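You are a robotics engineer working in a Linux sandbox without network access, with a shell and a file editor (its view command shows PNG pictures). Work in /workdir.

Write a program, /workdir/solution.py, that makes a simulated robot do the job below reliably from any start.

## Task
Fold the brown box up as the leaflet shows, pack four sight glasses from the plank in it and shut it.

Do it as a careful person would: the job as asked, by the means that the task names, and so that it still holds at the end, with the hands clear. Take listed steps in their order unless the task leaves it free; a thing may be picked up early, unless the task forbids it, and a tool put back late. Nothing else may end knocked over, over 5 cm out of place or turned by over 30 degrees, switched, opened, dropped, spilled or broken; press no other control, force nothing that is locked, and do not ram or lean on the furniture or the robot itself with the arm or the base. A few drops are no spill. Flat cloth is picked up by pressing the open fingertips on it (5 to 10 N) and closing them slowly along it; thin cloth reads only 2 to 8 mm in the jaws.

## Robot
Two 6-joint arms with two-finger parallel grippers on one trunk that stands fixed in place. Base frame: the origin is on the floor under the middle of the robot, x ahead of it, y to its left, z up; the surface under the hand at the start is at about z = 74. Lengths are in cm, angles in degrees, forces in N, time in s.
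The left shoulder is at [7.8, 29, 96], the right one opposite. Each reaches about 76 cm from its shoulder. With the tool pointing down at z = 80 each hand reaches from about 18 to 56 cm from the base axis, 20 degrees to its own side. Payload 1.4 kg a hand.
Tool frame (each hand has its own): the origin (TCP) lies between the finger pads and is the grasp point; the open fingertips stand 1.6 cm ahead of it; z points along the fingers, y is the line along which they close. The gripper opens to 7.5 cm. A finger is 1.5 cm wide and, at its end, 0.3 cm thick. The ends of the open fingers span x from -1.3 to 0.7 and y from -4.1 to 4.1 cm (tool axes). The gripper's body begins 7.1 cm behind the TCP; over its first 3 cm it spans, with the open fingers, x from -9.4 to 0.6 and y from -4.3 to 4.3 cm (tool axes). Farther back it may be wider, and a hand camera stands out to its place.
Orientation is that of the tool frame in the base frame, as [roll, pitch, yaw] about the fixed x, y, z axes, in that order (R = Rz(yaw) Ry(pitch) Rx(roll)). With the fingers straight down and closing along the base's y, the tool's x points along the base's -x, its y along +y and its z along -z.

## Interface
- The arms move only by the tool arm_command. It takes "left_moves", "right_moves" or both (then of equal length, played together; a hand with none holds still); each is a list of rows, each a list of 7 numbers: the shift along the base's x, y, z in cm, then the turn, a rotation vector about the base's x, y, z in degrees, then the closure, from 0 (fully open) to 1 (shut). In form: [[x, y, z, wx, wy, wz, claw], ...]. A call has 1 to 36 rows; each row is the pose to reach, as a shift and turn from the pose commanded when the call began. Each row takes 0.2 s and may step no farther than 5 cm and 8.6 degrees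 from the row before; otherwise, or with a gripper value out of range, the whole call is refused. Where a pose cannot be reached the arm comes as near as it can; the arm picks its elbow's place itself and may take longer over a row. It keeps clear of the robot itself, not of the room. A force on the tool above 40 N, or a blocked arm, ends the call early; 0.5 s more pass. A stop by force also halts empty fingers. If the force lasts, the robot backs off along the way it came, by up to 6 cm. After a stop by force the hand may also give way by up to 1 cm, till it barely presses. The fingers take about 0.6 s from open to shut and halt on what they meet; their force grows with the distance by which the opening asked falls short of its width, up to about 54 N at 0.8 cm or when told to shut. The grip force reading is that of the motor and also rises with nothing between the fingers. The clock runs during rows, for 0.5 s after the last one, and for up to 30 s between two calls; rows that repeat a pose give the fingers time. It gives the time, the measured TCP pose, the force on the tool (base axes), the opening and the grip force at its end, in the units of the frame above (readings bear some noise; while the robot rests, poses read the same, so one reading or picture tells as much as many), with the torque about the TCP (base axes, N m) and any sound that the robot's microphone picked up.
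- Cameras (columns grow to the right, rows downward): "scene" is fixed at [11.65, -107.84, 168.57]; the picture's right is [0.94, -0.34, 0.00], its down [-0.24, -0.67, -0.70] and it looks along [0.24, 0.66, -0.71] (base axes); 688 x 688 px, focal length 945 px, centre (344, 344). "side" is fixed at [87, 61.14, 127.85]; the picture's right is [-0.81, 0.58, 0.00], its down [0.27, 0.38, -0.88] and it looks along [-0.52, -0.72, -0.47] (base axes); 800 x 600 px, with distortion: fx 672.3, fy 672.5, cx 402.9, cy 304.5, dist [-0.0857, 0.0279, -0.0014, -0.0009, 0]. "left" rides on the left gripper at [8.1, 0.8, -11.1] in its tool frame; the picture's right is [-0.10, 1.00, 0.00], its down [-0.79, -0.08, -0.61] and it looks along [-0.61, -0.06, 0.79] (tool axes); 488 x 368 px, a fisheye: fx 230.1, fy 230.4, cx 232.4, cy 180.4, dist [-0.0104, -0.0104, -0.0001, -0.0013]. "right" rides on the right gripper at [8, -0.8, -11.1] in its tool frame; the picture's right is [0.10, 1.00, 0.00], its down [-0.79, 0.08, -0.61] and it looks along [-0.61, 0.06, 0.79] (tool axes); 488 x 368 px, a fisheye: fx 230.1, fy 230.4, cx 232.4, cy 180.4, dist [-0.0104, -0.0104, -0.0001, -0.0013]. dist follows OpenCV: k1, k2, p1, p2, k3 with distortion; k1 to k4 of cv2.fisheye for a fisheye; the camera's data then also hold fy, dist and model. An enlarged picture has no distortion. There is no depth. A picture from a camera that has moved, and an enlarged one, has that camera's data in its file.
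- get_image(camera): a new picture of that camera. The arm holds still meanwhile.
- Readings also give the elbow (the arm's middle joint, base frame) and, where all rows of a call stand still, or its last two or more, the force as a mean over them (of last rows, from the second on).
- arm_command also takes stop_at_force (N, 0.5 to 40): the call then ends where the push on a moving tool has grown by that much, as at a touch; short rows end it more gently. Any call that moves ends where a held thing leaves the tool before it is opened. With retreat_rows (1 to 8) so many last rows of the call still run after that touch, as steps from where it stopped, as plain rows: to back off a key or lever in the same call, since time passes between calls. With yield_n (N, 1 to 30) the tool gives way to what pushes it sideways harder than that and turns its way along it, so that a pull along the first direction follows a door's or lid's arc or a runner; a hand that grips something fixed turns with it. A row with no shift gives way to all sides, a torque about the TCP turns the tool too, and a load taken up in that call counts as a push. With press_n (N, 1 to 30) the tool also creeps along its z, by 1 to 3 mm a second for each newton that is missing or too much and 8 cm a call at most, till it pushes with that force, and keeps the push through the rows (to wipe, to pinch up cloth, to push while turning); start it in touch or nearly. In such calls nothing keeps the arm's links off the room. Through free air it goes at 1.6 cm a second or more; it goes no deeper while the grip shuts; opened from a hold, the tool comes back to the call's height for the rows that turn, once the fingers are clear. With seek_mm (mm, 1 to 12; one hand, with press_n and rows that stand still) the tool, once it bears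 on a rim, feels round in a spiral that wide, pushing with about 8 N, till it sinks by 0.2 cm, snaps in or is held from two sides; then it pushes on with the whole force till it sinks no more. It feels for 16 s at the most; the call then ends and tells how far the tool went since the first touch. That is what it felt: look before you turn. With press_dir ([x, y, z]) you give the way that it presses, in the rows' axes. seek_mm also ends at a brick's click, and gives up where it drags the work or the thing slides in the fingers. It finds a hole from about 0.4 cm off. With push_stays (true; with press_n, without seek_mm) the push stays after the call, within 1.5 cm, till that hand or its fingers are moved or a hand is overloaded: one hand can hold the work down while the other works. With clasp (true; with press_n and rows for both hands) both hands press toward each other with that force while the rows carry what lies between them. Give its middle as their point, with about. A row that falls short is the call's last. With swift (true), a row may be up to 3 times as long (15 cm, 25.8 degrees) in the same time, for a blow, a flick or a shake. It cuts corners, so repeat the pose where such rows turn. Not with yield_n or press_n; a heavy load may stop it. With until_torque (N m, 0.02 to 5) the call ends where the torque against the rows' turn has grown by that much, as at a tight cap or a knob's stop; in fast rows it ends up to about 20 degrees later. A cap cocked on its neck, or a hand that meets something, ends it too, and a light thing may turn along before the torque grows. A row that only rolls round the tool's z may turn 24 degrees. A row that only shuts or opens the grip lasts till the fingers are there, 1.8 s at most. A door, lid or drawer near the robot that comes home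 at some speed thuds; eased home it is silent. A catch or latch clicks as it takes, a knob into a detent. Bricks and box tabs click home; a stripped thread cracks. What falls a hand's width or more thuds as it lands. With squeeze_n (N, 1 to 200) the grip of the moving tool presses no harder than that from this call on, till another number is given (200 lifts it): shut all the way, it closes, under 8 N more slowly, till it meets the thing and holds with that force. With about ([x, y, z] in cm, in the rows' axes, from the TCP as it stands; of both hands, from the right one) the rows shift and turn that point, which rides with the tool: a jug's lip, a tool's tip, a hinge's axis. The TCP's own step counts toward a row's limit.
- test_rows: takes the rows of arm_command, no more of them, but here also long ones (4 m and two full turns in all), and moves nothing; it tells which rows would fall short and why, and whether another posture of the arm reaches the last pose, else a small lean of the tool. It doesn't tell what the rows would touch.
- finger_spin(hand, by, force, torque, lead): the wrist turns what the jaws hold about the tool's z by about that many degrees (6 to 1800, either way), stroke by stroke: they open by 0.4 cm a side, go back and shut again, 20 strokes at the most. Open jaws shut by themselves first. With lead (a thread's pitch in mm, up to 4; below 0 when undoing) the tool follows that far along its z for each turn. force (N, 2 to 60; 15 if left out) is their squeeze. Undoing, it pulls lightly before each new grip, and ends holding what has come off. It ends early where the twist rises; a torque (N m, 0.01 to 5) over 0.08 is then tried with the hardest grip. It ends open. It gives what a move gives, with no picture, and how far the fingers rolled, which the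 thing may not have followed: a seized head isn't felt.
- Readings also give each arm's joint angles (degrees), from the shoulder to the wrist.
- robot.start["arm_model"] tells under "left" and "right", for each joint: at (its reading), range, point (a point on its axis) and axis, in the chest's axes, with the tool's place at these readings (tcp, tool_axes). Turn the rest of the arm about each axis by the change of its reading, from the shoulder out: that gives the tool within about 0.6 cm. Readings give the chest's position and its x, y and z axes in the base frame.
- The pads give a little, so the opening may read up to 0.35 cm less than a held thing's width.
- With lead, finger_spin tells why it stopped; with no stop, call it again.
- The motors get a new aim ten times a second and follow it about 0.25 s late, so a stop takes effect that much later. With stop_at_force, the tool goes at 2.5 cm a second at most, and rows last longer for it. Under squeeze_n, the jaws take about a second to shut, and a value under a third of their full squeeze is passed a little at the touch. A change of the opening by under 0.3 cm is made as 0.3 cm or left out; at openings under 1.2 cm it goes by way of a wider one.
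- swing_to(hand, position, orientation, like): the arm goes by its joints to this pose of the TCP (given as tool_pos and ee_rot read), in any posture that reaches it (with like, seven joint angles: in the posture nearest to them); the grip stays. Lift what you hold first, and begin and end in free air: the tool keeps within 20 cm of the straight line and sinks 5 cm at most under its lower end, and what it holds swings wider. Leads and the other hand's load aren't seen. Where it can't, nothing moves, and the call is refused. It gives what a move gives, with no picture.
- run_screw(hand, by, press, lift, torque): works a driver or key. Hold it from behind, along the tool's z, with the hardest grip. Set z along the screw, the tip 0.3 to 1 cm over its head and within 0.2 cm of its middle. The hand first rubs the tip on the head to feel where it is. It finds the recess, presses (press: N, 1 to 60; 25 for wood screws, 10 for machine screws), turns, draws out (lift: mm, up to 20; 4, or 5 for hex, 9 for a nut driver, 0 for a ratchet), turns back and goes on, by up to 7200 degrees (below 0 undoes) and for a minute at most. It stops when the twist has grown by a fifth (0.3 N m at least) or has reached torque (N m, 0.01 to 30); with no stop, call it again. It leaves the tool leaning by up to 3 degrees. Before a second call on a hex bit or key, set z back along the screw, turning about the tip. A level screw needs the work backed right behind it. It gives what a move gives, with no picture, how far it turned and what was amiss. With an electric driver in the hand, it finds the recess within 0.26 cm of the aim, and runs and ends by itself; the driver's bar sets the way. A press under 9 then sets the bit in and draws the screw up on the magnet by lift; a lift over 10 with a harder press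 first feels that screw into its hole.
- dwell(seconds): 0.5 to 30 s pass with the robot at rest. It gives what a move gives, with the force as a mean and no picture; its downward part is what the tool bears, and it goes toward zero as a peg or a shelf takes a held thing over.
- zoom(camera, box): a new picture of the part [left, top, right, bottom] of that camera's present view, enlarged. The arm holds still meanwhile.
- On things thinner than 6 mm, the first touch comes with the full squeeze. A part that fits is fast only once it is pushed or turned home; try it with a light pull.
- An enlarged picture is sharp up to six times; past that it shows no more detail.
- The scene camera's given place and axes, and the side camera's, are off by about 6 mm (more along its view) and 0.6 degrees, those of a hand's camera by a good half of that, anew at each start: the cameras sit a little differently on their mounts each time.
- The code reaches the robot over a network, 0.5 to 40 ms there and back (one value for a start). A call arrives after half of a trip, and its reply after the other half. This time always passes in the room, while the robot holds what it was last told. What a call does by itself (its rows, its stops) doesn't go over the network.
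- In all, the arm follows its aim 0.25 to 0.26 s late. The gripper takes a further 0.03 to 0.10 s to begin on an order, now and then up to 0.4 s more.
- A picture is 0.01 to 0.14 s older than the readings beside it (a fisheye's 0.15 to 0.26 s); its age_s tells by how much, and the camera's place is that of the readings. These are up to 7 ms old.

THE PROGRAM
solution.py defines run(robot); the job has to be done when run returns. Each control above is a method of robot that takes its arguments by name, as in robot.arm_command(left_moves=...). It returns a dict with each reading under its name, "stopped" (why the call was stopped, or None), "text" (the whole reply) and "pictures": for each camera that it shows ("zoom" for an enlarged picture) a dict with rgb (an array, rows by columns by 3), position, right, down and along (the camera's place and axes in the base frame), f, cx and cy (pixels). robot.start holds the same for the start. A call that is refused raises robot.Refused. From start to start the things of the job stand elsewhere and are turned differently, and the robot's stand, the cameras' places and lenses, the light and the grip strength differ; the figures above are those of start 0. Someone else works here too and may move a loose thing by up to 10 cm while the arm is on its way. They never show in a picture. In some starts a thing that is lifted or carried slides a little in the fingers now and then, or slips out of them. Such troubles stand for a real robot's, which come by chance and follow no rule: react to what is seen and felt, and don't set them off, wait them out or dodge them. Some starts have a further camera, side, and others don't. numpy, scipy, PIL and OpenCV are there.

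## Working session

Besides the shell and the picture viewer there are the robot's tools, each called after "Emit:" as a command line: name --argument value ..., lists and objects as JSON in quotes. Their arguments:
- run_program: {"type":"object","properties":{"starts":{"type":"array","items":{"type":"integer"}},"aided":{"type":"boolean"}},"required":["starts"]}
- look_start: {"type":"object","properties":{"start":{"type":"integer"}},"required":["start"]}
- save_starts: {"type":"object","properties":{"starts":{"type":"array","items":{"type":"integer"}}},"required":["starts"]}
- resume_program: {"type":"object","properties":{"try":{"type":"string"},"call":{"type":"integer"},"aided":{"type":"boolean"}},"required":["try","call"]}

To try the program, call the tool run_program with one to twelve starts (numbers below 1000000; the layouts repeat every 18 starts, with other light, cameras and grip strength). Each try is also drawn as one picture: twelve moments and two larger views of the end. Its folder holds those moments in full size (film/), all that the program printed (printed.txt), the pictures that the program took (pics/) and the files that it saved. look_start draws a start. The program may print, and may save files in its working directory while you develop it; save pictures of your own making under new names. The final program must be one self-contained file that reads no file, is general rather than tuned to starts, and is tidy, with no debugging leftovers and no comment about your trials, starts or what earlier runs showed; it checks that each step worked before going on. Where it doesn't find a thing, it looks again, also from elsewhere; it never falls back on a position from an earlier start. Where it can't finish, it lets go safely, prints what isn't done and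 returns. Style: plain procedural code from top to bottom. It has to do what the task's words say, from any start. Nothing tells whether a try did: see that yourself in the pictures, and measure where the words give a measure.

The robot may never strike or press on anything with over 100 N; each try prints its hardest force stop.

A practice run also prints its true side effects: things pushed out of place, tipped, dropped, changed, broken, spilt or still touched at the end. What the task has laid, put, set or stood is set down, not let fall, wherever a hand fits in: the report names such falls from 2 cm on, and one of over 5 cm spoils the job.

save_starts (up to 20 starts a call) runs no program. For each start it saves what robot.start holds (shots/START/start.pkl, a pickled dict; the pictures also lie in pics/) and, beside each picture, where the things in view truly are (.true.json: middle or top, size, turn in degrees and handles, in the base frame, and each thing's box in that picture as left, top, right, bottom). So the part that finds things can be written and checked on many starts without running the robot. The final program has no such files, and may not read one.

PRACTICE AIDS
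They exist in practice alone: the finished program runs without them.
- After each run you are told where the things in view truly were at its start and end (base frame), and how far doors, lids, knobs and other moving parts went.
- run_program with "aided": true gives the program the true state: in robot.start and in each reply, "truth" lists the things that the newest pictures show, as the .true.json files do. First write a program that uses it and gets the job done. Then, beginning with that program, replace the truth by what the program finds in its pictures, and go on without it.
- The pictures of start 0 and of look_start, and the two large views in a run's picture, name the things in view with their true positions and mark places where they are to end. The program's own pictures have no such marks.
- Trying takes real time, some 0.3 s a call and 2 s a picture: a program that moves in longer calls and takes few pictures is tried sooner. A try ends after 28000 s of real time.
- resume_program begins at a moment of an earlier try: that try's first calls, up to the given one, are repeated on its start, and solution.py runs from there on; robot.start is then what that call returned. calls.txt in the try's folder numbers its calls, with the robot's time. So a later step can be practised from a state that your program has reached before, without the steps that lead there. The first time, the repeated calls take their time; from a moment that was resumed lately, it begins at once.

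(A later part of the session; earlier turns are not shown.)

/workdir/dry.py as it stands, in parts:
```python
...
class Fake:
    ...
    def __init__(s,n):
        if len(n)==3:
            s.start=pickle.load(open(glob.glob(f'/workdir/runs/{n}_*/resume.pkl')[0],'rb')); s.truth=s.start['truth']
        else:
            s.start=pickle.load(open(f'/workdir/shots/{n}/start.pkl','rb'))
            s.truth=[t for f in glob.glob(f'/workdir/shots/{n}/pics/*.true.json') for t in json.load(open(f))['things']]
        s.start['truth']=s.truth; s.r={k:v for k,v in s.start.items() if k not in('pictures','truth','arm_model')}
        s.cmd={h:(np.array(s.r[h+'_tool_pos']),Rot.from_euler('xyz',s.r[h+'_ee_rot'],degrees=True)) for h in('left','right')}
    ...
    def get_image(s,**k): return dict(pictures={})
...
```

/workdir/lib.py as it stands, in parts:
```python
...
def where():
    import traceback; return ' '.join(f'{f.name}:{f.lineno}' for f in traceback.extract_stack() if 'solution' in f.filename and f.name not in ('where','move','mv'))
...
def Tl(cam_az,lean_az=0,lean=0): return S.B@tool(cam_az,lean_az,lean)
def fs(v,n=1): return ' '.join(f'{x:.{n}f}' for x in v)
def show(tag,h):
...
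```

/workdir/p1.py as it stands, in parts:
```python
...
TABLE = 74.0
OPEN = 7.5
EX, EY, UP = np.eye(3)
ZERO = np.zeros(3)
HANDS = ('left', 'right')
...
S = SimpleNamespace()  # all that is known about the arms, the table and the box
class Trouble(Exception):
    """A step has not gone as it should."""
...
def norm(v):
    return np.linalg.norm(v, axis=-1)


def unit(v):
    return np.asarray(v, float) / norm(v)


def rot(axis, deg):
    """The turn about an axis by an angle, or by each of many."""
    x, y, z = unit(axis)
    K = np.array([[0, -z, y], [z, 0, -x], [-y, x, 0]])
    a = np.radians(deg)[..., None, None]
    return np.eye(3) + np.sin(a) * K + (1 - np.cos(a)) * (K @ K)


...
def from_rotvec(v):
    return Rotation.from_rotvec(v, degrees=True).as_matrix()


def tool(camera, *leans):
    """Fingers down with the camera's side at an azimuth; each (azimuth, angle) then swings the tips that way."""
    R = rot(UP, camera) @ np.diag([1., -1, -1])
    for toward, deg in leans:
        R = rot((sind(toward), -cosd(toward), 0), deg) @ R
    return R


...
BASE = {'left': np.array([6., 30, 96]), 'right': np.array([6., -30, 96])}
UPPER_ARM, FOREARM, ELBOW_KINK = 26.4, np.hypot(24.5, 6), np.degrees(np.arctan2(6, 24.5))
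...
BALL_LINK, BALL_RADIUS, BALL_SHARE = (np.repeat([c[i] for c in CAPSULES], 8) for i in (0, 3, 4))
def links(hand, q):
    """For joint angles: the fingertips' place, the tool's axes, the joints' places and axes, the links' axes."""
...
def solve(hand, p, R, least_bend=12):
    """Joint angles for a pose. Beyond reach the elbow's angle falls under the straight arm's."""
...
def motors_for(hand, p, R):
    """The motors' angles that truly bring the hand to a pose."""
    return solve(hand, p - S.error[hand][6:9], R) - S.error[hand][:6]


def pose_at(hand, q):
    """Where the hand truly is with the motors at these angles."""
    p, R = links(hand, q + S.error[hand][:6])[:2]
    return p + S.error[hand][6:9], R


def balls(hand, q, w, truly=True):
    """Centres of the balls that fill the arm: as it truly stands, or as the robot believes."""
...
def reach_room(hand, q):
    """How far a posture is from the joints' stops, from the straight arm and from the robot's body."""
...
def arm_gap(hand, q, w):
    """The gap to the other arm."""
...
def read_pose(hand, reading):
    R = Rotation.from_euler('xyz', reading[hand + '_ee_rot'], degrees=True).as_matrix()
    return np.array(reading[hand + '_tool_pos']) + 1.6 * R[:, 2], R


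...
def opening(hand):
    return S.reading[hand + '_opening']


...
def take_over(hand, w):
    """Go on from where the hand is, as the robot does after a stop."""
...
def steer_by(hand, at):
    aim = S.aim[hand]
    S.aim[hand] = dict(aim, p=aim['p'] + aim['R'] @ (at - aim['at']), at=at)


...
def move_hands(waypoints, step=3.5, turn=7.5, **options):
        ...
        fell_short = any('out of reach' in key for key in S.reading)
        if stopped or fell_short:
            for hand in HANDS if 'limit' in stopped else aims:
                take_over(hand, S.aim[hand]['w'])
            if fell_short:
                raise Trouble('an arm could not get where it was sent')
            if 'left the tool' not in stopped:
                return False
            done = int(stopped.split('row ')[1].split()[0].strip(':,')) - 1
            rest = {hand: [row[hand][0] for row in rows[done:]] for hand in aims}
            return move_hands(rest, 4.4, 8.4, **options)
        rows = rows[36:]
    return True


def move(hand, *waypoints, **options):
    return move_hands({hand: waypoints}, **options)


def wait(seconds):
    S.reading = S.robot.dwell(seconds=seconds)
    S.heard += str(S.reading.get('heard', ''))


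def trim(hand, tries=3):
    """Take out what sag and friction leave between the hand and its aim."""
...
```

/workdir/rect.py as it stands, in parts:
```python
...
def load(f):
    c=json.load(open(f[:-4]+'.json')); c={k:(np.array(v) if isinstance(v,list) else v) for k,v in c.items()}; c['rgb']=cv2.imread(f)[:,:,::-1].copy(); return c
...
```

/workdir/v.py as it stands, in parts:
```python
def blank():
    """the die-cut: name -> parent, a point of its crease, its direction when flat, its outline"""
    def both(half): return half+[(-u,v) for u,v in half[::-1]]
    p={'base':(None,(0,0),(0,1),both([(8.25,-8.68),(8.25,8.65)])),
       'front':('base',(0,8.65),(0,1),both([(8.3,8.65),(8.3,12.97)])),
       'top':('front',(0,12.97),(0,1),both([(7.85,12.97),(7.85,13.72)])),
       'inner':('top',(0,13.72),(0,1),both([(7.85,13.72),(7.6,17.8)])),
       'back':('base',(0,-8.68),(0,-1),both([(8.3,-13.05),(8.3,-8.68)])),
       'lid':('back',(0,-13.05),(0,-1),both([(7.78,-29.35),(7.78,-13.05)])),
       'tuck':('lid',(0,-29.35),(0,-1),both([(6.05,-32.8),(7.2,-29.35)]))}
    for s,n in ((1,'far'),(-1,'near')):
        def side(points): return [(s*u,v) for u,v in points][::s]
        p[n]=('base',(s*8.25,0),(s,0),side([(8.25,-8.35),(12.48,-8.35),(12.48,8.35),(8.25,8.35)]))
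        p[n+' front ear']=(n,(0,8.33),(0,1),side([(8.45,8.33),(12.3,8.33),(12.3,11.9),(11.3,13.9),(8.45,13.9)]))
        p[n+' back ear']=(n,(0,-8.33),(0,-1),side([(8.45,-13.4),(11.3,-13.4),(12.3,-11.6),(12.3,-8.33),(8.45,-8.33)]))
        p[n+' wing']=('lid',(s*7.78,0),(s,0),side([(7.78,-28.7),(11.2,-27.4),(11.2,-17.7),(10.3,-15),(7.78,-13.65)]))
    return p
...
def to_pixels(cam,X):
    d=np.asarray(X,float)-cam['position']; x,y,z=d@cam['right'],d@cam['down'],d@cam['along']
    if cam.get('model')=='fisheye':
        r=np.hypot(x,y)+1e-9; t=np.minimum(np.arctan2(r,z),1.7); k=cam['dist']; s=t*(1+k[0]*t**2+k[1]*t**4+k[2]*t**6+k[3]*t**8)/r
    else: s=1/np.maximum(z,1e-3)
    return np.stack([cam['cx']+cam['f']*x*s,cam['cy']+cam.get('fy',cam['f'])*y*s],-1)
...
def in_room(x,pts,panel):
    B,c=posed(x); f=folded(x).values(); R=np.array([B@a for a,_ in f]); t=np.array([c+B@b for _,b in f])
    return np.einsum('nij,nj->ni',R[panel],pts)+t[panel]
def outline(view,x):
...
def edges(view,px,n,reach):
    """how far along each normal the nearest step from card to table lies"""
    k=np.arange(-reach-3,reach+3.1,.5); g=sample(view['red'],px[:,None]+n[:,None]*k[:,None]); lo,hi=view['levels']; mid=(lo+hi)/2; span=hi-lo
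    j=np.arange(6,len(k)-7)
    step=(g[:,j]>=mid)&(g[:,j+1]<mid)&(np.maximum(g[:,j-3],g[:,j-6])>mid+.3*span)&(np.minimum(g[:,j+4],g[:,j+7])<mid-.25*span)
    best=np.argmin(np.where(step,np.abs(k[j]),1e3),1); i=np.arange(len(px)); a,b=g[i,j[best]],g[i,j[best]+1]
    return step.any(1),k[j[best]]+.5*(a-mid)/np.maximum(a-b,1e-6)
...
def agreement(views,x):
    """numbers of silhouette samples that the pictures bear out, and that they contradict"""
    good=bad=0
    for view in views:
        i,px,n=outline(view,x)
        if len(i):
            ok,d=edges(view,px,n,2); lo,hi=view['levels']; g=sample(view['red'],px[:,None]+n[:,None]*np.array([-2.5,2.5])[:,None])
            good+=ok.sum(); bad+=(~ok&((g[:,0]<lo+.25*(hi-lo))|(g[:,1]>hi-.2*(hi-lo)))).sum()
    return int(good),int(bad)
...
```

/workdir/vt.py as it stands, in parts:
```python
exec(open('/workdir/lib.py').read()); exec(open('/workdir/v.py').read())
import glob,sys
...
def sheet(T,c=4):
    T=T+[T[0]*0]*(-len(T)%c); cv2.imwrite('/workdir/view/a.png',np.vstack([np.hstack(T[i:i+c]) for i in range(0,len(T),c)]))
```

```bash
cd /workdir && python3 - <<'E'
s=open('p1.py').read()
s=s.replace("int(stopped.split('row ')[1].split()[0].strip(':,')) - 1","int(stopped.split('row ')[1].split()[0]) - 1")
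open('p1.py','w').write(s)
E
cat > p2.py <<'E'


# ----------------------------------------------------------------------------------------------- model of the box
# The box's state is a dict: the place x, y, z of its frame, the turns psi, pitch and roll, and each panel's angle.

def die_cut():
    """For each panel: the panel it hangs on, a point of the crease, the way it lies when flat, and its outline."""
    def mirrored(half):
        return half + [(-u, v) for u, v in half[::-1]]

    panels = {
        'base': (None, (0, 0), (0, 1), mirrored([(8.25, -8.68), (8.25, 8.65)])),
        'front': ('base', (0, 8.65), (0, 1), mirrored([(8.3, 8.65), (8.3, 12.97)])),
        'top': ('front', (0, 12.97), (0, 1), mirrored([(7.85, 12.97), (7.85, 13.72)])),
        'inner': ('top', (0, 13.72), (0, 1),
                  mirrored([(7.7, 13.72), (7.7, 17.7), (6.2, 17.7), (6.2, 18), (2.9, 18), (2.9, 17.7)])),
        'back': ('base', (0, -8.68), (0, -1), mirrored([(8.3, -13.05), (8.3, -8.68)])),
        'lid': ('back', (0, -13.05), (0, -1), mirrored([(7.78, -29.35), (7.78, -13.05)])),
        'tuck': ('lid', (0, -29.35), (0, -1), mirrored([(6.05, -32.8), (7.2, -29.35)]))}
    for s, side in SIDES.items():
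        for name, parent, crease, way, outline in (
                (side, 'base', (8.25, 0), (s, 0), [(8.25, -8.35), (12.48, -8.35), (12.48, 8.35), (8.25, 8.35)]),
                (side + ' front ear', side, (0, 8.33), (0, 1),
                 [(8.45, 8.33), (12.3, 8.33), (12.3, 11.9), (11.3, 13.9), (8.45, 13.9)]),
                (side + ' back ear', side, (0, -8.33), (0, -1),
                 [(8.45, -13.4), (11.3, -13.4), (12.3, -11.6), (12.3, -8.33), (8.45, -8.33)]),
                (side + ' wing', 'lid', (7.78, 0), (s, 0),
                 [(7.78, -28.7), (11.2, -27.4), (11.2, -17.7), (10.3, -15), (7.78, -13.65)])):
            panels[name] = parent, (s * crease[0], crease[1]), way, [(s * u, v) for u, v in outline][::s]
    return panels


def rim_points():
    """Points along both faces of all panels' edges, the edges' directions there, and the panels' numbers."""
    rows = []
    for i, (_, _, _, outline) in enumerate(PANELS.values()):
        for a, b in zip(np.array(outline), np.roll(outline, -1, 0)):
            n = max(2, int(norm(b - a) / .45))
            rows += [[*(a + (k + .5) / n * (b - a)), z, *unit(b - a), 0, i] for z in (0, CARD) for k in range(n)]
    rows = np.array(rows)
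    return rows[:, :3], rows[:, 3:6], rows[:, 6].astype(int)


def face_points():
    """Points spread evenly over all panels, and the panels' numbers."""
    rows = np.array([(u, v, CARD / 2, i) for i, panel in enumerate(PANELS.values())
                     for u, v in product(np.arange(-12, 12.1, 1.2), np.arange(-32.5, 18, 1.2))
                     if cv2.pointPolygonTest(np.float32(panel[3]), (u, v), False) >= 0])
    return rows[:, :3], rows[:, 3].astype(int)


CARD = .3
SIDES = {1: 'far', -1: 'near'}
PANELS = die_cut()
RIM, RIM_WAY, RIM_PANEL = rim_points()
FACE, FACE_PANEL = face_points()


def box_frame(box):
    return (rot(UP, box['psi']) @ rot(EX, -box['pitch']) @ rot(EY, box['roll']),
            np.array([box['x'], box['y'], TABLE + box['z']]))


def frame_numbers(B, origin):
    """The entries of a state that put the box frame there."""
    psi, tip, roll = Rotation.from_matrix(B).as_euler('ZXY', degrees=True)
    return dict(x=origin[0], y=origin[1], z=origin[2] - TABLE, psi=psi, pitch=-tip, roll=roll)


def panel_frames(box):
    """For each panel the turn and shift that take it from the flat drawing to its place in the room."""
    frames = {None: box_frame(box)}
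    for name, (parent, crease, way, _) in PANELS.items():
        R, t = frames[parent]
        if box.get(name):
            Q, a = rot((way[1], -way[0], 0), box[name]), np.array([*crease, CARD / 2])
            R, t = R @ Q, t + R @ (a - Q @ a)
        frames[name] = R, t
    del frames[None]
    return frames


def in_room(box, points, panels):
    R, t = map(np.array, zip(*panel_frames(box).values()))
    return np.einsum('nij,nj->ni', R[panels], points) + t[panels]


def point(u, v, z):
    B, origin = box_frame(S.box)
    return origin + B @ [u, v, z]


def vector(u, v, z):
    return box_frame(S.box)[0] @ [u, v, z]


def facing(camera, *leans):
    return box_frame(S.box)[0] @ tool(camera, *leans)


# ------------------------------------------------------------------------------------------------------- pictures

def true_camera(name, picture, read, error):
    """A camera's place and axes, given how far the arm and the camera's mount are off."""
    position, axes = picture['position'], np.c_[picture['right'], picture['down'], picture['along']]
    if name not in HANDS:
        return position + error[9:12], from_rotvec(error[12:]) @ axes
    p, R = links(name, solve(name, *read, 0) + error[:6])[:2]
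    on_tool = read[1].T @ (position - read[0]) + error[9:12]
    return p + error[6:9] + R @ on_tool, R @ from_rotvec(error[12:]) @ read[1].T @ axes


def to_pixels(view, camera, points):
    x, y, z = np.moveaxis((points - camera[0]) @ camera[1], -1, 0)
    lens = view['picture']
    if lens.get('model') == 'fisheye':
        r = np.hypot(x, y) + 1e-9
        angle = np.minimum(np.arctan2(r, z), 1.7)
        scale = angle * np.polyval([*lens['dist'][::-1], 1], angle * angle) / r
    else:
        scale = 1 / np.maximum(z, 1e-3)
    return np.stack([lens['cx'] + lens['f'] * x * scale, lens['cy'] + lens.get('fy', lens['f']) * y * scale], -1)


def sample(image, pixels):
    flat = np.clip(pixels, -9, 9999).reshape(-1, 1, 2).astype(np.float32) - .5
    parts = [cv2.remap(image, flat[i:i + 30000], None, cv2.INTER_LINEAR) for i in range(0, len(flat), 30000)]
    return np.concatenate(parts).reshape(pixels.shape[:-1])


def blur(image, sigma):
    return cv2.GaussianBlur(image.astype(np.float32), (0, 0), sigma)


def make_view(name, picture, reading):
    """A picture with its camera and with maps of what looks like card, table, robot, glass and cut edge."""
    rgb = blur(picture['rgb'], .7)
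    if name in HANDS:
        gripper = np.median(rgb[290:340, 200:270], (0, 1)) + 1
        rgb *= gripper.mean() / gripper
    r, g, b = np.moveaxis(rgb, -1, 0)
    red, yellow, light = (r - g) / (r + g + 12), (g - b) / (g + b + 12), rgb.mean(2)
    brown = np.minimum(1.3 * red, yellow)
    likely = (brown > .08) & (yellow < .3) & (light > 35)
    level, bright = (np.median(brown[likely]), np.median(light[likely])) if likely.any() else (.14, 100)
    brown = brown / level * (yellow < .35)
    colour = np.hypot(red, yellow)
    blind = (colour < .075) & (light < .95 * bright) | (light < 16)
    grain = blur(np.abs(light - blur(light, 1.5)), 1) / (blur(light, 3) + 20)
    read = read_pose(name, reading) if name in HANDS else None
    return dict(name=name, picture=picture, read=read, camera=true_camera(name, picture, read, S.error[name]),
                brown=brown, colour=colour, blind=np.float32(blind), table=np.float32((red < -.07) & (yellow > 0)),
                card=np.float32(np.where(blind, 0, np.where(brown > .55, 1, -1))),
                blue=np.clip((b - r) / bright, 0, 1) * (b > g + 8), cut=grain * (blur(brown > .55, 2) > .5))


def look(*names):
    """Views from cameras, once the arms have come to rest."""
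    wait(.5)
    return [make_view(name, S.robot.get_image(camera=name)['pictures'][name], S.reading) for name in names]


# ------------------------------------------------------------------------------- fitting the model to the pictures

def nudged(view, box):
    """The camera of a view with the small errors that a fit has allowed it."""
    d = [box.get((id(view), i), 0) for i in range(6)]
    return view['camera'][0] + d[:3], from_rotvec(d[3:]) @ view['camera'][1]


def silhouette(view, pixels, scale, with_edges):
    mask = np.zeros(np.multiply(view['brown'].shape, scale), np.uint8)
    corners = np.int32(np.round((scale * np.clip(pixels, -3000, 3000) - .5) * 16))
    for i in range(len(PANELS)):
        low, high = (corners[(RIM_PANEL == i) & (RIM[:, 2] == z)] for z in (0, CARD))
        cv2.fillPoly(mask, [low], 1, shift=4)
        cv2.fillPoly(mask, [high], 1, shift=4)
        for quad in np.stack([low, high, np.roll(high, 1, 0), np.roll(low, 1, 0)], 1) if with_edges else ():
            cv2.fillConvexPoly(mask, quad, 1, shift=4)
    return mask.astype(np.float32)


def cover(views, box):
    """The area of card that the model covers in the views, less the area of other things."""
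    rim = in_room(box, RIM, RIM_PANEL)
    return sum((silhouette(v, to_pixels(v, v['camera'], rim), 1, False) * v['card']).sum() for v in views)


def outline(view, box):
    """The rim points on the model's silhouette: their numbers, pixels and outward normals."""
    camera = nudged(view, box)
    pixels = to_pixels(view, camera, in_room(box, RIM, RIM_PANEL))
    along = to_pixels(view, camera, in_room(box, RIM + .2 * RIM_WAY, RIM_PANEL)) - pixels
    normal = along[:, ::-1] * [1, -1] / (norm(along)[:, None] + 1e-9)
    probes = pixels[:, None] + normal[:, None] * np.array([-4, -1.2, 1.2, 4])[:, None]
    inside = sample(silhouette(view, pixels, 2, True), 2 * probes) > .5
    side = 1 * (inside[:, 1] & ~inside[:, 2] & ~inside[:, 3]) - (inside[:, 2] & ~inside[:, 1] & ~inside[:, 0])
    shown = (pixels > 3).all(1) & (pixels < np.array(view['brown'].shape[::-1]) - 3).all(1)
    i = np.flatnonzero((side != 0) & shown & (norm(along) > .25))
    return i, pixels[i], normal[i] * side[i, None]


def card_edges(view, pixels, normals, reach):
    """Whether the card ends within reach along each normal, and where."""
    steps = np.arange(-reach - 3, reach + 3.6, .5)
    probes = pixels[:, None] + normals[:, None] * steps[:, None]
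    brown, blind = sample(view['brown'], probes), sample(view['blind'], probes)
    j = np.arange(6, len(steps) - 7)
    inside, outside = np.maximum(brown[:, j - 3], brown[:, j - 5]), np.minimum(brown[:, j + 4], brown[:, j + 6])
    middle = (np.minimum(inside, 1.1) + outside) / 2
    ends = (inside > .7) & (outside < .45) & (brown[:, j] >= middle) & (brown[:, j + 1] < middle)
    ends &= np.minimum(blind[:, j + 4], blind[:, j + 7]) < .5
    at = steps[j] + .5 * (brown[:, j] - middle) / np.maximum(brown[:, j] - brown[:, j + 1], 1e-6)
    nearest = np.argmin(np.where(ends, np.abs(steps[j]), 1e3), 1)
    return ends.any(1), at[np.arange(len(pixels)), nearest]


def fit(views, box, spread, reaches=(14, 8, 5, 3, 3)):
    """Change the state, within its spread, till its silhouette lies on the card's edges.

    Gives the state, the covariance of the entries in `spread`, and whether the views bear the state out.
    """
    spreads = {**spread, **{(id(v), i): .08 if i < 3 else .25 for v in views for i in range(6)}}
    names, sigma = list(spreads), np.array(list(spreads.values()), float)
    start = np.array([box.get(name, 0.) for name in names])
    values, firmness = start, np.diag(sigma ** -2)

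    def state(values):
        return {**box, **dict(zip(names, values))}

    def misfit(values):
        x = state(values)
        return np.concatenate([np.sum((to_pixels(v, nudged(v, x), in_room(x, RIM[i], RIM_PANEL[i])) - to) * n, 1)
                               for v, i, to, n in found])

    for reach in reaches:
        found = []
        for view in views:
            i, pixels, normals = outline(view, state(values))
            if len(i):
                ok, at = card_edges(view, pixels, normals, reach)
                found.append((view, i[ok], (pixels + at[:, None] * normals)[ok], normals[ok]))
        if sum(len(f[1]) for f in found) < 10:
            break
        off = misfit(values)
        J = np.array([misfit(values + .05 * e) - off for e in np.eye(len(names))]).T / .05
        change, scale = np.zeros(len(names)), max(.6, reach / 4)
        for _ in range(5):
            weight = (1 + ((off + J @ change) / scale) ** 2) ** -2 / (2 * scale) ** 2
            firmness = J.T @ (J * weight[:, None]) + np.diag(sigma ** -2)
            change = -np.linalg.solve(firmness, J.T @ (weight * off) + (values - start) / sigma ** 2)
        values = values + change
    good, bad = agreement(views, state(values))
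    n = len(spread)
    return ({**box, **dict(zip(spread, values))}, np.linalg.inv(firmness)[:n, :n], good > 50 and bad < .2 * good)


def agreement(views, box):
    """How many points of the silhouette the views bear out, and how many they contradict."""
    good = bad = 0
    for view in views:
        i, pixels, normals = outline(view, box)
        if len(i):
            ok = card_edges(view, pixels, normals, 2)[0]
            wrong = (sample(view['table'], pixels - 3 * normals) > .9) | (sample(view['card'], pixels + 3 * normals) > .9)
            good, bad = good + ok.sum(), bad + (wrong & ~ok).sum()
    return good, bad


def search(views, box, reach, turn):
    """States, the likeliest first, with the box shifted and turned on the table to where the views show card."""
    steps = np.linspace(-reach, reach, 2 * min(17, round(reach)) + 1)
    shifts = np.array([(x, y, 0) for x, y in product(steps, steps)])
    found = []
    for psi in box['psi'] + np.arange(-turn, turn + 1, 5):
        points = in_room(dict(box, psi=psi), FACE[::4], FACE_PANEL[::4]) + shifts[:, None]
        score = sum(sample(v['card'], to_pixels(v, v['camera'], points)).sum(1) for v in views)
        x, y, _ = shifts[np.argmax(score)]
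        found.append((score.max(), dict(box, x=box['x'] + x, y=box['y'] + y, psi=(psi + 180) % 360 - 180)))
    return [state for _, state in sorted(found, key=lambda f: -f[0])]


def measure(views, box, spread, ranges):
    """Fit the state after trying each of the given panels through its range of angles."""
    for name, angles in ranges.items():
        box = max((dict(box, **{name: angle}) for angle in angles), key=lambda x: cover(views, x))
    return fit(views, box, spread)


ON_TABLE = dict(x=2, y=2, psi=5)


def see(spread=None, ranges=None, cameras=HANDS):
    """Bring the box's state up to date. If it is not where it was, search for it with the scene camera too."""
    spread, ranges = {**ON_TABLE, **(spread or {})}, ranges or {}
    views = look(*cameras)
    box, _, sure = measure(views, S.box, spread, ranges)
    if not sure:
        views += look(*(name for name in (*HANDS, 'scene') if name not in cameras))
        tries = [measure(views, x, spread, ranges) for x in [S.box] + search(views, S.box, 14, 25)[:3]]
        box, _, sure = max(tries, key=lambda t: (t[2], cover(views, t[0])))
    if not sure:
        raise Trouble('the box is not to be seen as it should be')
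    S.box = box
    return views


def edge_angle(views, name, angles):
    """The angle at which a flap's rim lies on the ribbed cut edge of the card."""
    _, crease, way, _ = PANELS[name]
    i = (RIM_PANEL == list(PANELS).index(name)) & (RIM[:, 2] == 0) & ((RIM[:, :2] - crease) @ way > 1)
    rims = np.array([in_room(dict(S.box, **{name: a}), RIM[i] + CARD / 2 * UP, RIM_PANEL[i]) for a in angles])
    score = sum(np.minimum(sample(v['cut'], to_pixels(v, v['camera'], rims)), .06).mean(1) for v in views)
    return angles[np.argmax(score)]


GLASS_RADIUS, GLASS_HEIGHT, PLANK_HEIGHT = 2.6, 2., .8


def find_glasses(views, floor):
    """Middles of the blue rings that stand on something of this height."""
    xs, ys = np.arange(10, 75, .15), np.arange(-45, 50, .15)
    grid = np.stack(np.meshgrid(xs, ys, TABLE + floor + GLASS_HEIGHT, indexing='ij'), -1)[:, :, 0]
    r = np.hypot(*np.mgrid[-22:23, -22:23]) * .15
    ring, rest = np.abs(r - GLASS_RADIUS + .3) < .25, (np.abs(r - GLASS_RADIUS - .4) < .25) | (r < 1.3)
    kernel = np.float32(ring / ring.sum() - rest / rest.sum())
    score = np.max([cv2.filter2D(sample(v['blue'], to_pixels(v, v['camera'], grid)), -1, kernel) for v in views], 0)
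    glasses, least = [], max(.12, .45 * score.max())
    while score.max() > least:
        middle = grid[np.unravel_index(np.argmax(score), score.shape)]
        glasses.append(middle - GLASS_HEIGHT / 2 * UP)
        score[norm(grid - middle) < 1.8 * GLASS_RADIUS] = 0
    return glasses
E
cat > p3.py <<'E'


# ------------------------------------------------------------------------------------- planning where the arms go

def path_room(hand, q, w, card):
    """For postures: the room to the arm's own limits, the other arm, the table's things, the box, and ahead."""
    b = balls(hand, q, w)
    return np.stack([reach_room(hand, q), arm_gap(hand, q, w), (b[..., 2] - BALL_RADIUS).min(-1) - TABLE - 5,
                     (card.query(b, distance_upper_bound=8)[0] - BALL_RADIUS).min(-1),
                     58 - (b[..., 0] + BALL_RADIUS).max(-1)], -1).clip(max=2)


def go(hand, p, R, w=None):
    """Take the hand to a pose through free air, by its joints and round whatever is in the way."""
    steer_by(hand, ZERO)
    aim, card = S.aim[hand], cKDTree(in_room(S.box, FACE, FACE_PANEL))
    w = aim['w'] if w is None else w
    widest = max(w, opening(hand))
    ends = np.array([motors_for(hand, aim['p'], aim['R']), motors_for(hand, p, R)])
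    ends[:, 2] = np.maximum(ends[:, 2], ELBOW_KINK + 12 - S.error[hand][2])
    room_at_ends = path_room(hand, ends, widest, card)
    chance, best, least = np.random.default_rng(0), None, np.inf
    corners = np.linspace(*ends, 4)
    for scatter, count in ((0, 1), (8, 30), (20, 60), (35, 60), (12, 40), (6, 40)):
        routes = np.repeat([corners if scatter > 15 or best is None else best], count, 0).astype(float)
        routes[:, 1:3] += scatter * (chance.normal(size=(count, 1, 6)) + .5 * chance.normal(size=(count, 2, 6)))
        q = np.concatenate([np.linspace(routes[:, i], routes[:, i + 1], 12, axis=1) for i in range(3)], 1)
        needed = np.min([room + .1 * np.abs(q - end).max(-1)[..., None] for end, room in zip(ends, room_at_ends)], 0)
        lack = (np.minimum(needed, 2) - path_room(hand, q, widest, card)).max((1, 2)).clip(0)
        cost = norm(np.diff(routes, axis=1)).sum(1) + 300 * lack
        if cost.min() < least:
            best, least, short = routes[np.argmin(cost)], cost.min(), lack[np.argmin(cost)]
        if short < .4:
            break
    if short > 1.3 or room_at_ends[1, 1] < .3:
        raise Trouble(f'there is no free way for the {hand} hand')
    length = np.r_[0, np.cumsum(np.abs(np.diff(best, axis=0)).max(1) + 1e-6)]
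    stops = np.linspace(0, length[-1], int(length[-1] / 4.5) + 2)[1:]
    q = np.array([np.interp(stops, length, joint) for joint in best.T]).T
    move(hand, *(dict(p=p, R=R, w=w, F=ZERO, bias=np.zeros(6)) for p, R in zip(*pose_at(hand, q))), step=4.4, turn=8.4)


def hover(hand, waypoint):
    """Go to a waypoint through free air and settle on it."""
    at = waypoint.get('at', ZERO)
    go(hand, waypoint['p'] - waypoint['R'] @ at, waypoint['R'], waypoint.get('w'))
    steer_by(hand, at)
    trim(hand)


def tip_poses(waypoints):
    return (np.array([x['p'] - x['R'] @ x.get('at', ZERO) for x in waypoints]), np.array([x['R'] for x in waypoints]))


def choose(hand, waypoints_for, choices, enough=4):
    """The first choice whose waypoints leave the arm enough room, or else the roomiest."""
    rooms = []
    for choice in choices:
        waypoints = waypoints_for(choice)
        q = motors_for(hand, *tip_poses(waypoints))
        rooms.append(min(reach_room(hand, q).min(), 1.5 * arm_gap(hand, q, waypoints[0].get('w', OPEN)).min()))
    return choices[np.argmax(np.minimum(rooms, enough))]


def viewpoint(target, azimuth, height, distance, roll=0):
    """A waypoint from which the hand's camera looks at a target past the open fingers."""
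    R = tool(azimuth + roll, (azimuth + 180, 90 - height))
    R = R @ rot(EY, 12)
    return dict(p=target - distance * R @ rot(EY, -12) @ UP - R @ [8, 0, -12.7], R=R, w=OPEN)


def watch(hand, target, azimuths, heights=(55, 68, 42), distances=(36, 42, 30)):
    """Stand off and look at a target from the first of these sides that the arm can get to."""
    card = cKDTree(in_room(S.box, FACE, FACE_PANEL))
    ways = [viewpoint(target, azimuth, height, distance, roll) for azimuth, distance, height, roll
            in product(azimuths, distances, heights, (0, 40, -40))]
    q = motors_for(hand, *tip_poses(ways))
    room = np.min([reach_room(hand, q) - 3, arm_gap(hand, q, OPEN) - 2, path_room(hand, q, OPEN, card).min(-1)], 0)
    way = ways[np.argmax(room)]
    go(hand, way['p'], way['R'], OPEN)


def park(hand):
    """Take the hand out of the other's way."""
    go(hand, BASE[hand] * [1, 1.5, 1] + [24, 0, 0], tool(180))


# -------------------------------------------------------------------------- finding the blank, calibrating the arms

ERROR_SPREAD = np.repeat([3, 1.2, .25, .35], [6, 3, 3, 3])  # joints' offsets, the arm's place, mount's shift and turn
FREE_POSE = dict(x=3, y=3, z=3, psi=6, pitch=8, roll=8)
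FINGER_POINTS = np.array([[.65, -3.9, 0], [.65, 3.9, 0]])


def find_blank():
    """Find the flat blank with the scene camera; if the arms hide it, put them aside and look with all cameras."""
    cameras = ['scene']
    for _ in range(2):
        views = look(*cameras)
        tries = [fit(views, x, ON_TABLE) for x in search(views, dict(S.box, x=42, y=-12, psi=0), 34, 180)[:6]]
        box, _, sure = max(tries, key=lambda t: (t[2], cover(views, t[0])))
        if sure:
            S.box = box
            return
        for hand in HANDS:
            park(hand)
    raise Trouble('the flat box is nowhere to be seen')


def survey_poses(hand, count):
    """Poses from which the hand's camera sees the blank, as unlike each other as can be."""
    target = point(0, -8 if hand == 'right' else 3, 0)
    ways = [viewpoint(target, azimuth, height, 27, roll) for height, azimuth, roll
            in product((75, 58, 45), range(0, 360, 30), (0, 45, -45, 90, -90))]
    q = motors_for(hand, *tip_poses(ways))
    room = np.minimum(reach_room(hand, q) - 3, path_room(hand, q, OPEN, cKDTree([ZERO])).min(-1))
    good = list(np.flatnonzero((room >= min(2, np.sort(room)[-3 * count])) & (q[:, 1] > -25)))
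    chosen = good[:1]
    while len(chosen) < count:
        chosen.append(max(good, key=lambda i: norm((q[chosen] - q[i]) * [1.5, 1, 1, 1, 1.5, .6]).min()))
    return [ways[i] for i in sorted(chosen, key=lambda i: q[i, 5])]


def fingertip_pixels(views):
    """Where the open fingers' points are in a hand's pictures: they stay grey while the background changes."""
    view, colour = views[0], blur(np.mean([np.minimum(v['colour'], .2) for v in views], 0), .5)
    p, R = view['read']
    tips = []
    for x, y in np.int32(to_pixels(view, true_camera(view['name'], view['picture'], view['read'], np.zeros(15)),
                                   p + FINGER_POINTS @ R.T)):
        patch = colour[y - 22:y + 30, x - 22:x + 22]
        grey = np.uint8(patch < (np.median(patch[:8]) + np.percentile(patch, 3)) / 2)
        labels = cv2.connectedComponents(grey)[1]
        rows, columns = np.nonzero(labels == np.argmax(np.bincount(labels[grey > 0])))
        top = rows <= rows.min() + 1
        tips.append([x - 21.5 + columns[top].mean(), y - 22 + rows.min()])
    return np.array(tips)


def solve_errors(sightings):
    """The errors of arms and cameras, and the blank's place, that best explain how each view showed the blank."""
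    names = (*HANDS, 'scene')
    firsts = {hand: next(view for view, _, _ in sightings if view['name'] == hand) for hand in HANDS}
    tips = {hand: fingertip_pixels([view for view, _, _ in sightings if view['name'] == hand]) for hand in HANDS}

    def unpack(values):
        errors = dict(zip(names, values[3:].reshape(3, 15) * ERROR_SPREAD * [[1], [1], [2.5]]))
        return dict(S.box, x=values[0], y=values[1], psi=values[2]), errors

    def misfit(values):
        box, errors = unpack(values)
        (B, origin), parts = box_frame(box), []
        for view, seen, whiten in sightings:
            position, axes = true_camera(view['name'], view['picture'], view['read'], errors[view['name']])
            Q = view['camera'][1] @ axes.T
            shown = frame_numbers(Q @ B, view['camera'][0] + Q @ (origin - position))
            parts.append(whiten @ [(shown[key] - seen[key] + 180) % 360 - 180 for key in FREE_POSE])
        for hand, view in firsts.items():
            p, R = view['read']
            camera = true_camera(hand, view['picture'], view['read'], errors[hand] * (np.arange(15) >= 9))
            parts.append((to_pixels(view, camera, p + FINGER_POINTS @ R.T) - tips[hand]).ravel() / 1.2)
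        return np.concatenate([*parts, values[3:]])

    start = np.r_[S.box['x'], S.box['y'], S.box['psi'], np.zeros(45)]
    result = least_squares(misfit, least_squares(misfit, start, max_nfev=8).x, loss='soft_l1', f_scale=2, max_nfev=12)
    return *unpack(result.x), norm(result.fun[:6 * len(sightings)].reshape(-1, 6))


def sighting(view):
    """The blank's pose as one view shows it, and the matrix that weighs a misfit of it; None if it does not."""
    for start in search([view], S.box, 7, 10)[:3]:
        box, covariance, sure = fit([view], start, FREE_POSE, (22, 14, 8, 5, 3, 3))
        if sure:
            return view, box, np.linalg.cholesky(np.linalg.inv(covariance)).T
    return None


def calibrate():
    """Look at the flat blank from many postures and work out how far the arms and cameras are from their readings."""
    for _ in range(3):
        find_blank()
        park('left')
        views = []
        for hand in ('right', 'left'):
            for way in survey_poses(hand, 6):
                go(hand, way['p'], way['R'], OPEN)
                views += look(hand)
            if hand == 'right':
                park(hand)
        views += look('scene')
        sightings = [found for found in map(sighting, views) if found]
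        if min(sum(view['name'] == hand for view, _, _ in sightings) for hand in HANDS) < 4:
            continue
        box, errors, misfits = solve_errors(sightings)
        if np.sort(misfits)[-2] < 6:
            S.box, S.error = box, errors
            for view in views:
                view['camera'] = true_camera(view['name'], view['picture'], view['read'], errors[view['name']])
            for hand in HANDS:
                p, R = pose_at(hand, S.motors[hand])
                S.aim[hand] = dict(S.aim[hand], p=p, R=R)
            map_table(views)
            return
    raise Trouble('the arms cannot be calibrated on the flat box')


MAP_ORIGIN, MAP_STEP, MAP_SHAPE = np.array([5., -85.]), .5, (150, 270)


def map_table(views):
    """Note where the table's near edge runs and how far each spot of the table is from other things."""
    cells = np.stack([*np.indices(MAP_SHAPE) * MAP_STEP + MAP_ORIGIN[:, None, None], np.full(MAP_SHAPE, TABLE)], -1)
    bare, seen = np.zeros(MAP_SHAPE), np.full(MAP_SHAPE, 1e-6)
    for view in views:
        pixels = to_pixels(view, view['camera'], cells)
        weight = sample(cv2.erode(1 - view['blind'], np.ones((5, 5))), pixels) / norm(cells - view['camera'][0]) ** 2
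        weight *= 16 if view['name'] == 'scene' else 1
        bare += weight * sample(cv2.erode(view['table'], np.ones((3, 3))), pixels)
        seen += weight
    free = bare > .5 * seen
    middle = np.abs(cells[0, :, 1] - S.box['y']) < 30
    S.edge = np.percentile(cells[np.argmax(free, 0), 0, 0][middle & free.any(0)], 20) - MAP_STEP
    free |= cKDTree(in_room(S.box, FACE, FACE_PANEL)).query(cells)[0] < 2.2
    free |= cells[..., 0] < S.edge + 1.5
    S.clear = cv2.distanceTransform(np.uint8(free), cv2.DIST_L2, 5) * MAP_STEP


def clearance(points):
    """How far points are from the other things on the table, seen from above."""
    return sample(S.clear, (points[..., 1::-1] - MAP_ORIGIN[::-1]) / MAP_STEP + .5)


def begin(robot):
    S.robot, S.reading, S.heard = robot, robot.start, ''
    S.error = {name: np.zeros(15) for name in (*HANDS, 'scene')}
    S.box = dict(x=0., y=0., z=-TABLE, psi=0., pitch=0., roll=0., **dict.fromkeys(PANELS, 0.))
    S.aim, S.sent, S.motors = {}, {}, {}
    for hand in HANDS:
        take_over(hand, OPEN)
E
sed -i "s/search(views, dict(S.box, x=42, y=-12, psi=0), 34, 180)/search(views, dict(S.box, x=42, y=-12, z=0, psi=0), 34, 180)/" p3.py
cat > t.py <<'E'
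import glob,pickle,json,time,sys
for f in ('p1.py','p2.py','p3.py'): exec(compile(open('/workdir/'+f).read(),f,'exec'))
np.set_printoptions(precision=2,suppress=True,linewidth=170)
S.error={n:np.zeros(15) for n in (*HANDS,'scene')}
FLAT=dict(x=0.,y=0.,z=0.,psi=0.,pitch=0.,roll=0.,**dict.fromkeys(PANELS,0.))
def fs(v,n=1): return ' '.join(f'{x:.{n}f}' for x in v)
def draw(view,x,txt='',s=1.):
    im=cv2.resize(view['picture']['rgb'][:,:,::-1],None,fx=s,fy=s,interpolation=cv2.INTER_CUBIC); i,px,n=outline(view,x)
    if len(i):
        ok,d=card_edges(view,px,n,2)
        for p,k in zip(px,ok): cv2.circle(im,tuple(np.round((p*s-.5)*8).astype(int)),6,(255,255,0) if k else (0,0,255),-1,shift=3)
    cv2.putText(im,txt,(5,im.shape[0]-8),0,.45,(0,255,255),1); return im
def sheet(T,c=4):
    h,w=T[0].shape[:2]; T=[cv2.resize(t,(w,h),interpolation=cv2.INTER_AREA) for t in T]
    T=T+[T[0]*0]*(-len(T)%c); cv2.imwrite('/workdir/view/a.png',np.vstack([np.hstack(T[i:i+c]) for i in range(0,len(T),c)]))
def shot(n):
    s=pickle.load(open(f'/workdir/shots/{n}/start.pkl','rb')); th={t['name']:t for f in glob.glob(f'/workdir/shots/{n}/pics/*.true.json') for t in json.load(open(f))['things']}
    return s,th
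E
cat > c1.py <<'E'
exec(open('t.py').read())
T=[]
for n in range(18):
    s,th=shot(n); t0=time.time(); views=[make_view('scene',s['pictures']['scene'],s)]
    tries=[fit(views,x,ON_TABLE) for x in search(views,dict(FLAT,x=42,y=-12),34,180)[:6]]
    box,_,sure=max(tries,key=lambda t:(t[2],cover(views,t[0]))); b=th['brown box']
    print(n,sure,agreement(views,box),fs([box['x']-b['centre'][0],box['y']-b['centre'][1],box['psi']-b['yaw']%360+180]),[int(t[2]) for t in tries],f'{time.time()-t0:.1f}s',len(find_glasses(views,.8)))
E
python3 c1.py
```

```text
0 True (np.int64(362), np.int64(45)) -0.1 1.3 -0.3 [1, 1, 1, 0, 0, 1] 2.0s 4
1 True (np.int64(148), np.int64(206)) -0.5 -0.7 -0.3 [1, 1, 0, 0, 1, 0] 1.7s 3
2 True (np.int64(15), np.int64(271)) 1.1 0.1 -0.4 [1, 1, 0, 0, 1, 0] 1.7s 3
3 True (np.int64(477), np.int64(3)) -0.0 1.2 -0.6 [1, 1, 0, 1, 0, 0] 1.7s 4
4 True (np.int64(211), np.int64(124)) -1.9 0.7 0.0 [1, 0, 1, 0, 0, 0] 1.7s 4
5 True (np.int64(277), np.int64(47)) -0.0 0.5 0.9 [1, 0, 1, 0, 0, 1] 1.6s 2
6 True (np.int64(13), np.int64(322)) 0.6 -0.7 -0.0 [1, 1, 0, 0, 1, 0] 1.6s 4
7 True (np.int64(115), np.int64(46)) -0.4 -0.7 0.1 [1, 1, 1, 0, 0, 0] 1.6s 4
8 True (np.int64(263), np.int64(185)) 1.0 0.5 -1.3 [1, 1, 0, 0, 1, 0] 1.6s 4
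9 True (np.int64(306), np.int64(111)) -0.1 0.2 -0.0 [1, 1, 0, 1, 0, 0] 1.6s 4
10 True (np.int64(39), np.int64(187)) 0.0 0.4 0.2 [1, 0, 1, 0, 1, 0] 1.6s 4
11 True (np.int64(17), np.int64(302)) -0.8 -1.4 -0.4 [1, 0, 1, 1, 0, 0] 1.6s 4
12 True (np.int64(297), np.int64(44)) -0.8 -0.7 -0.2 [1, 1, 1, 0, 0, 0] 1.6s 4
13 True (np.int64(106), np.int64(55)) -0.4 -1.0 1.1 [1, 1, 0, 1, 0, 0] 1.5s 4
14 True (np.int64(184), np.int64(20)) -0.4 0.7 0.1 [1, 1, 1, 0, 0, 0] 1.5s 2
15 True (np.int64(6), np.int64(512)) -0.8 -0.9 -0.2 [1, 1, 1, 0, 0, 0] 1.6s 2
16 True (np.int64(21), np.int64(366)) -0.1 0.8 0.4 [1, 1, 0, 0, 1, 1] 1.6s 4
17 True (np.int64(309), np.int64(129)) -0.8 -0.5 -0.4 [1, 1, 0, 0, 0, 0] 1.5s 4
```

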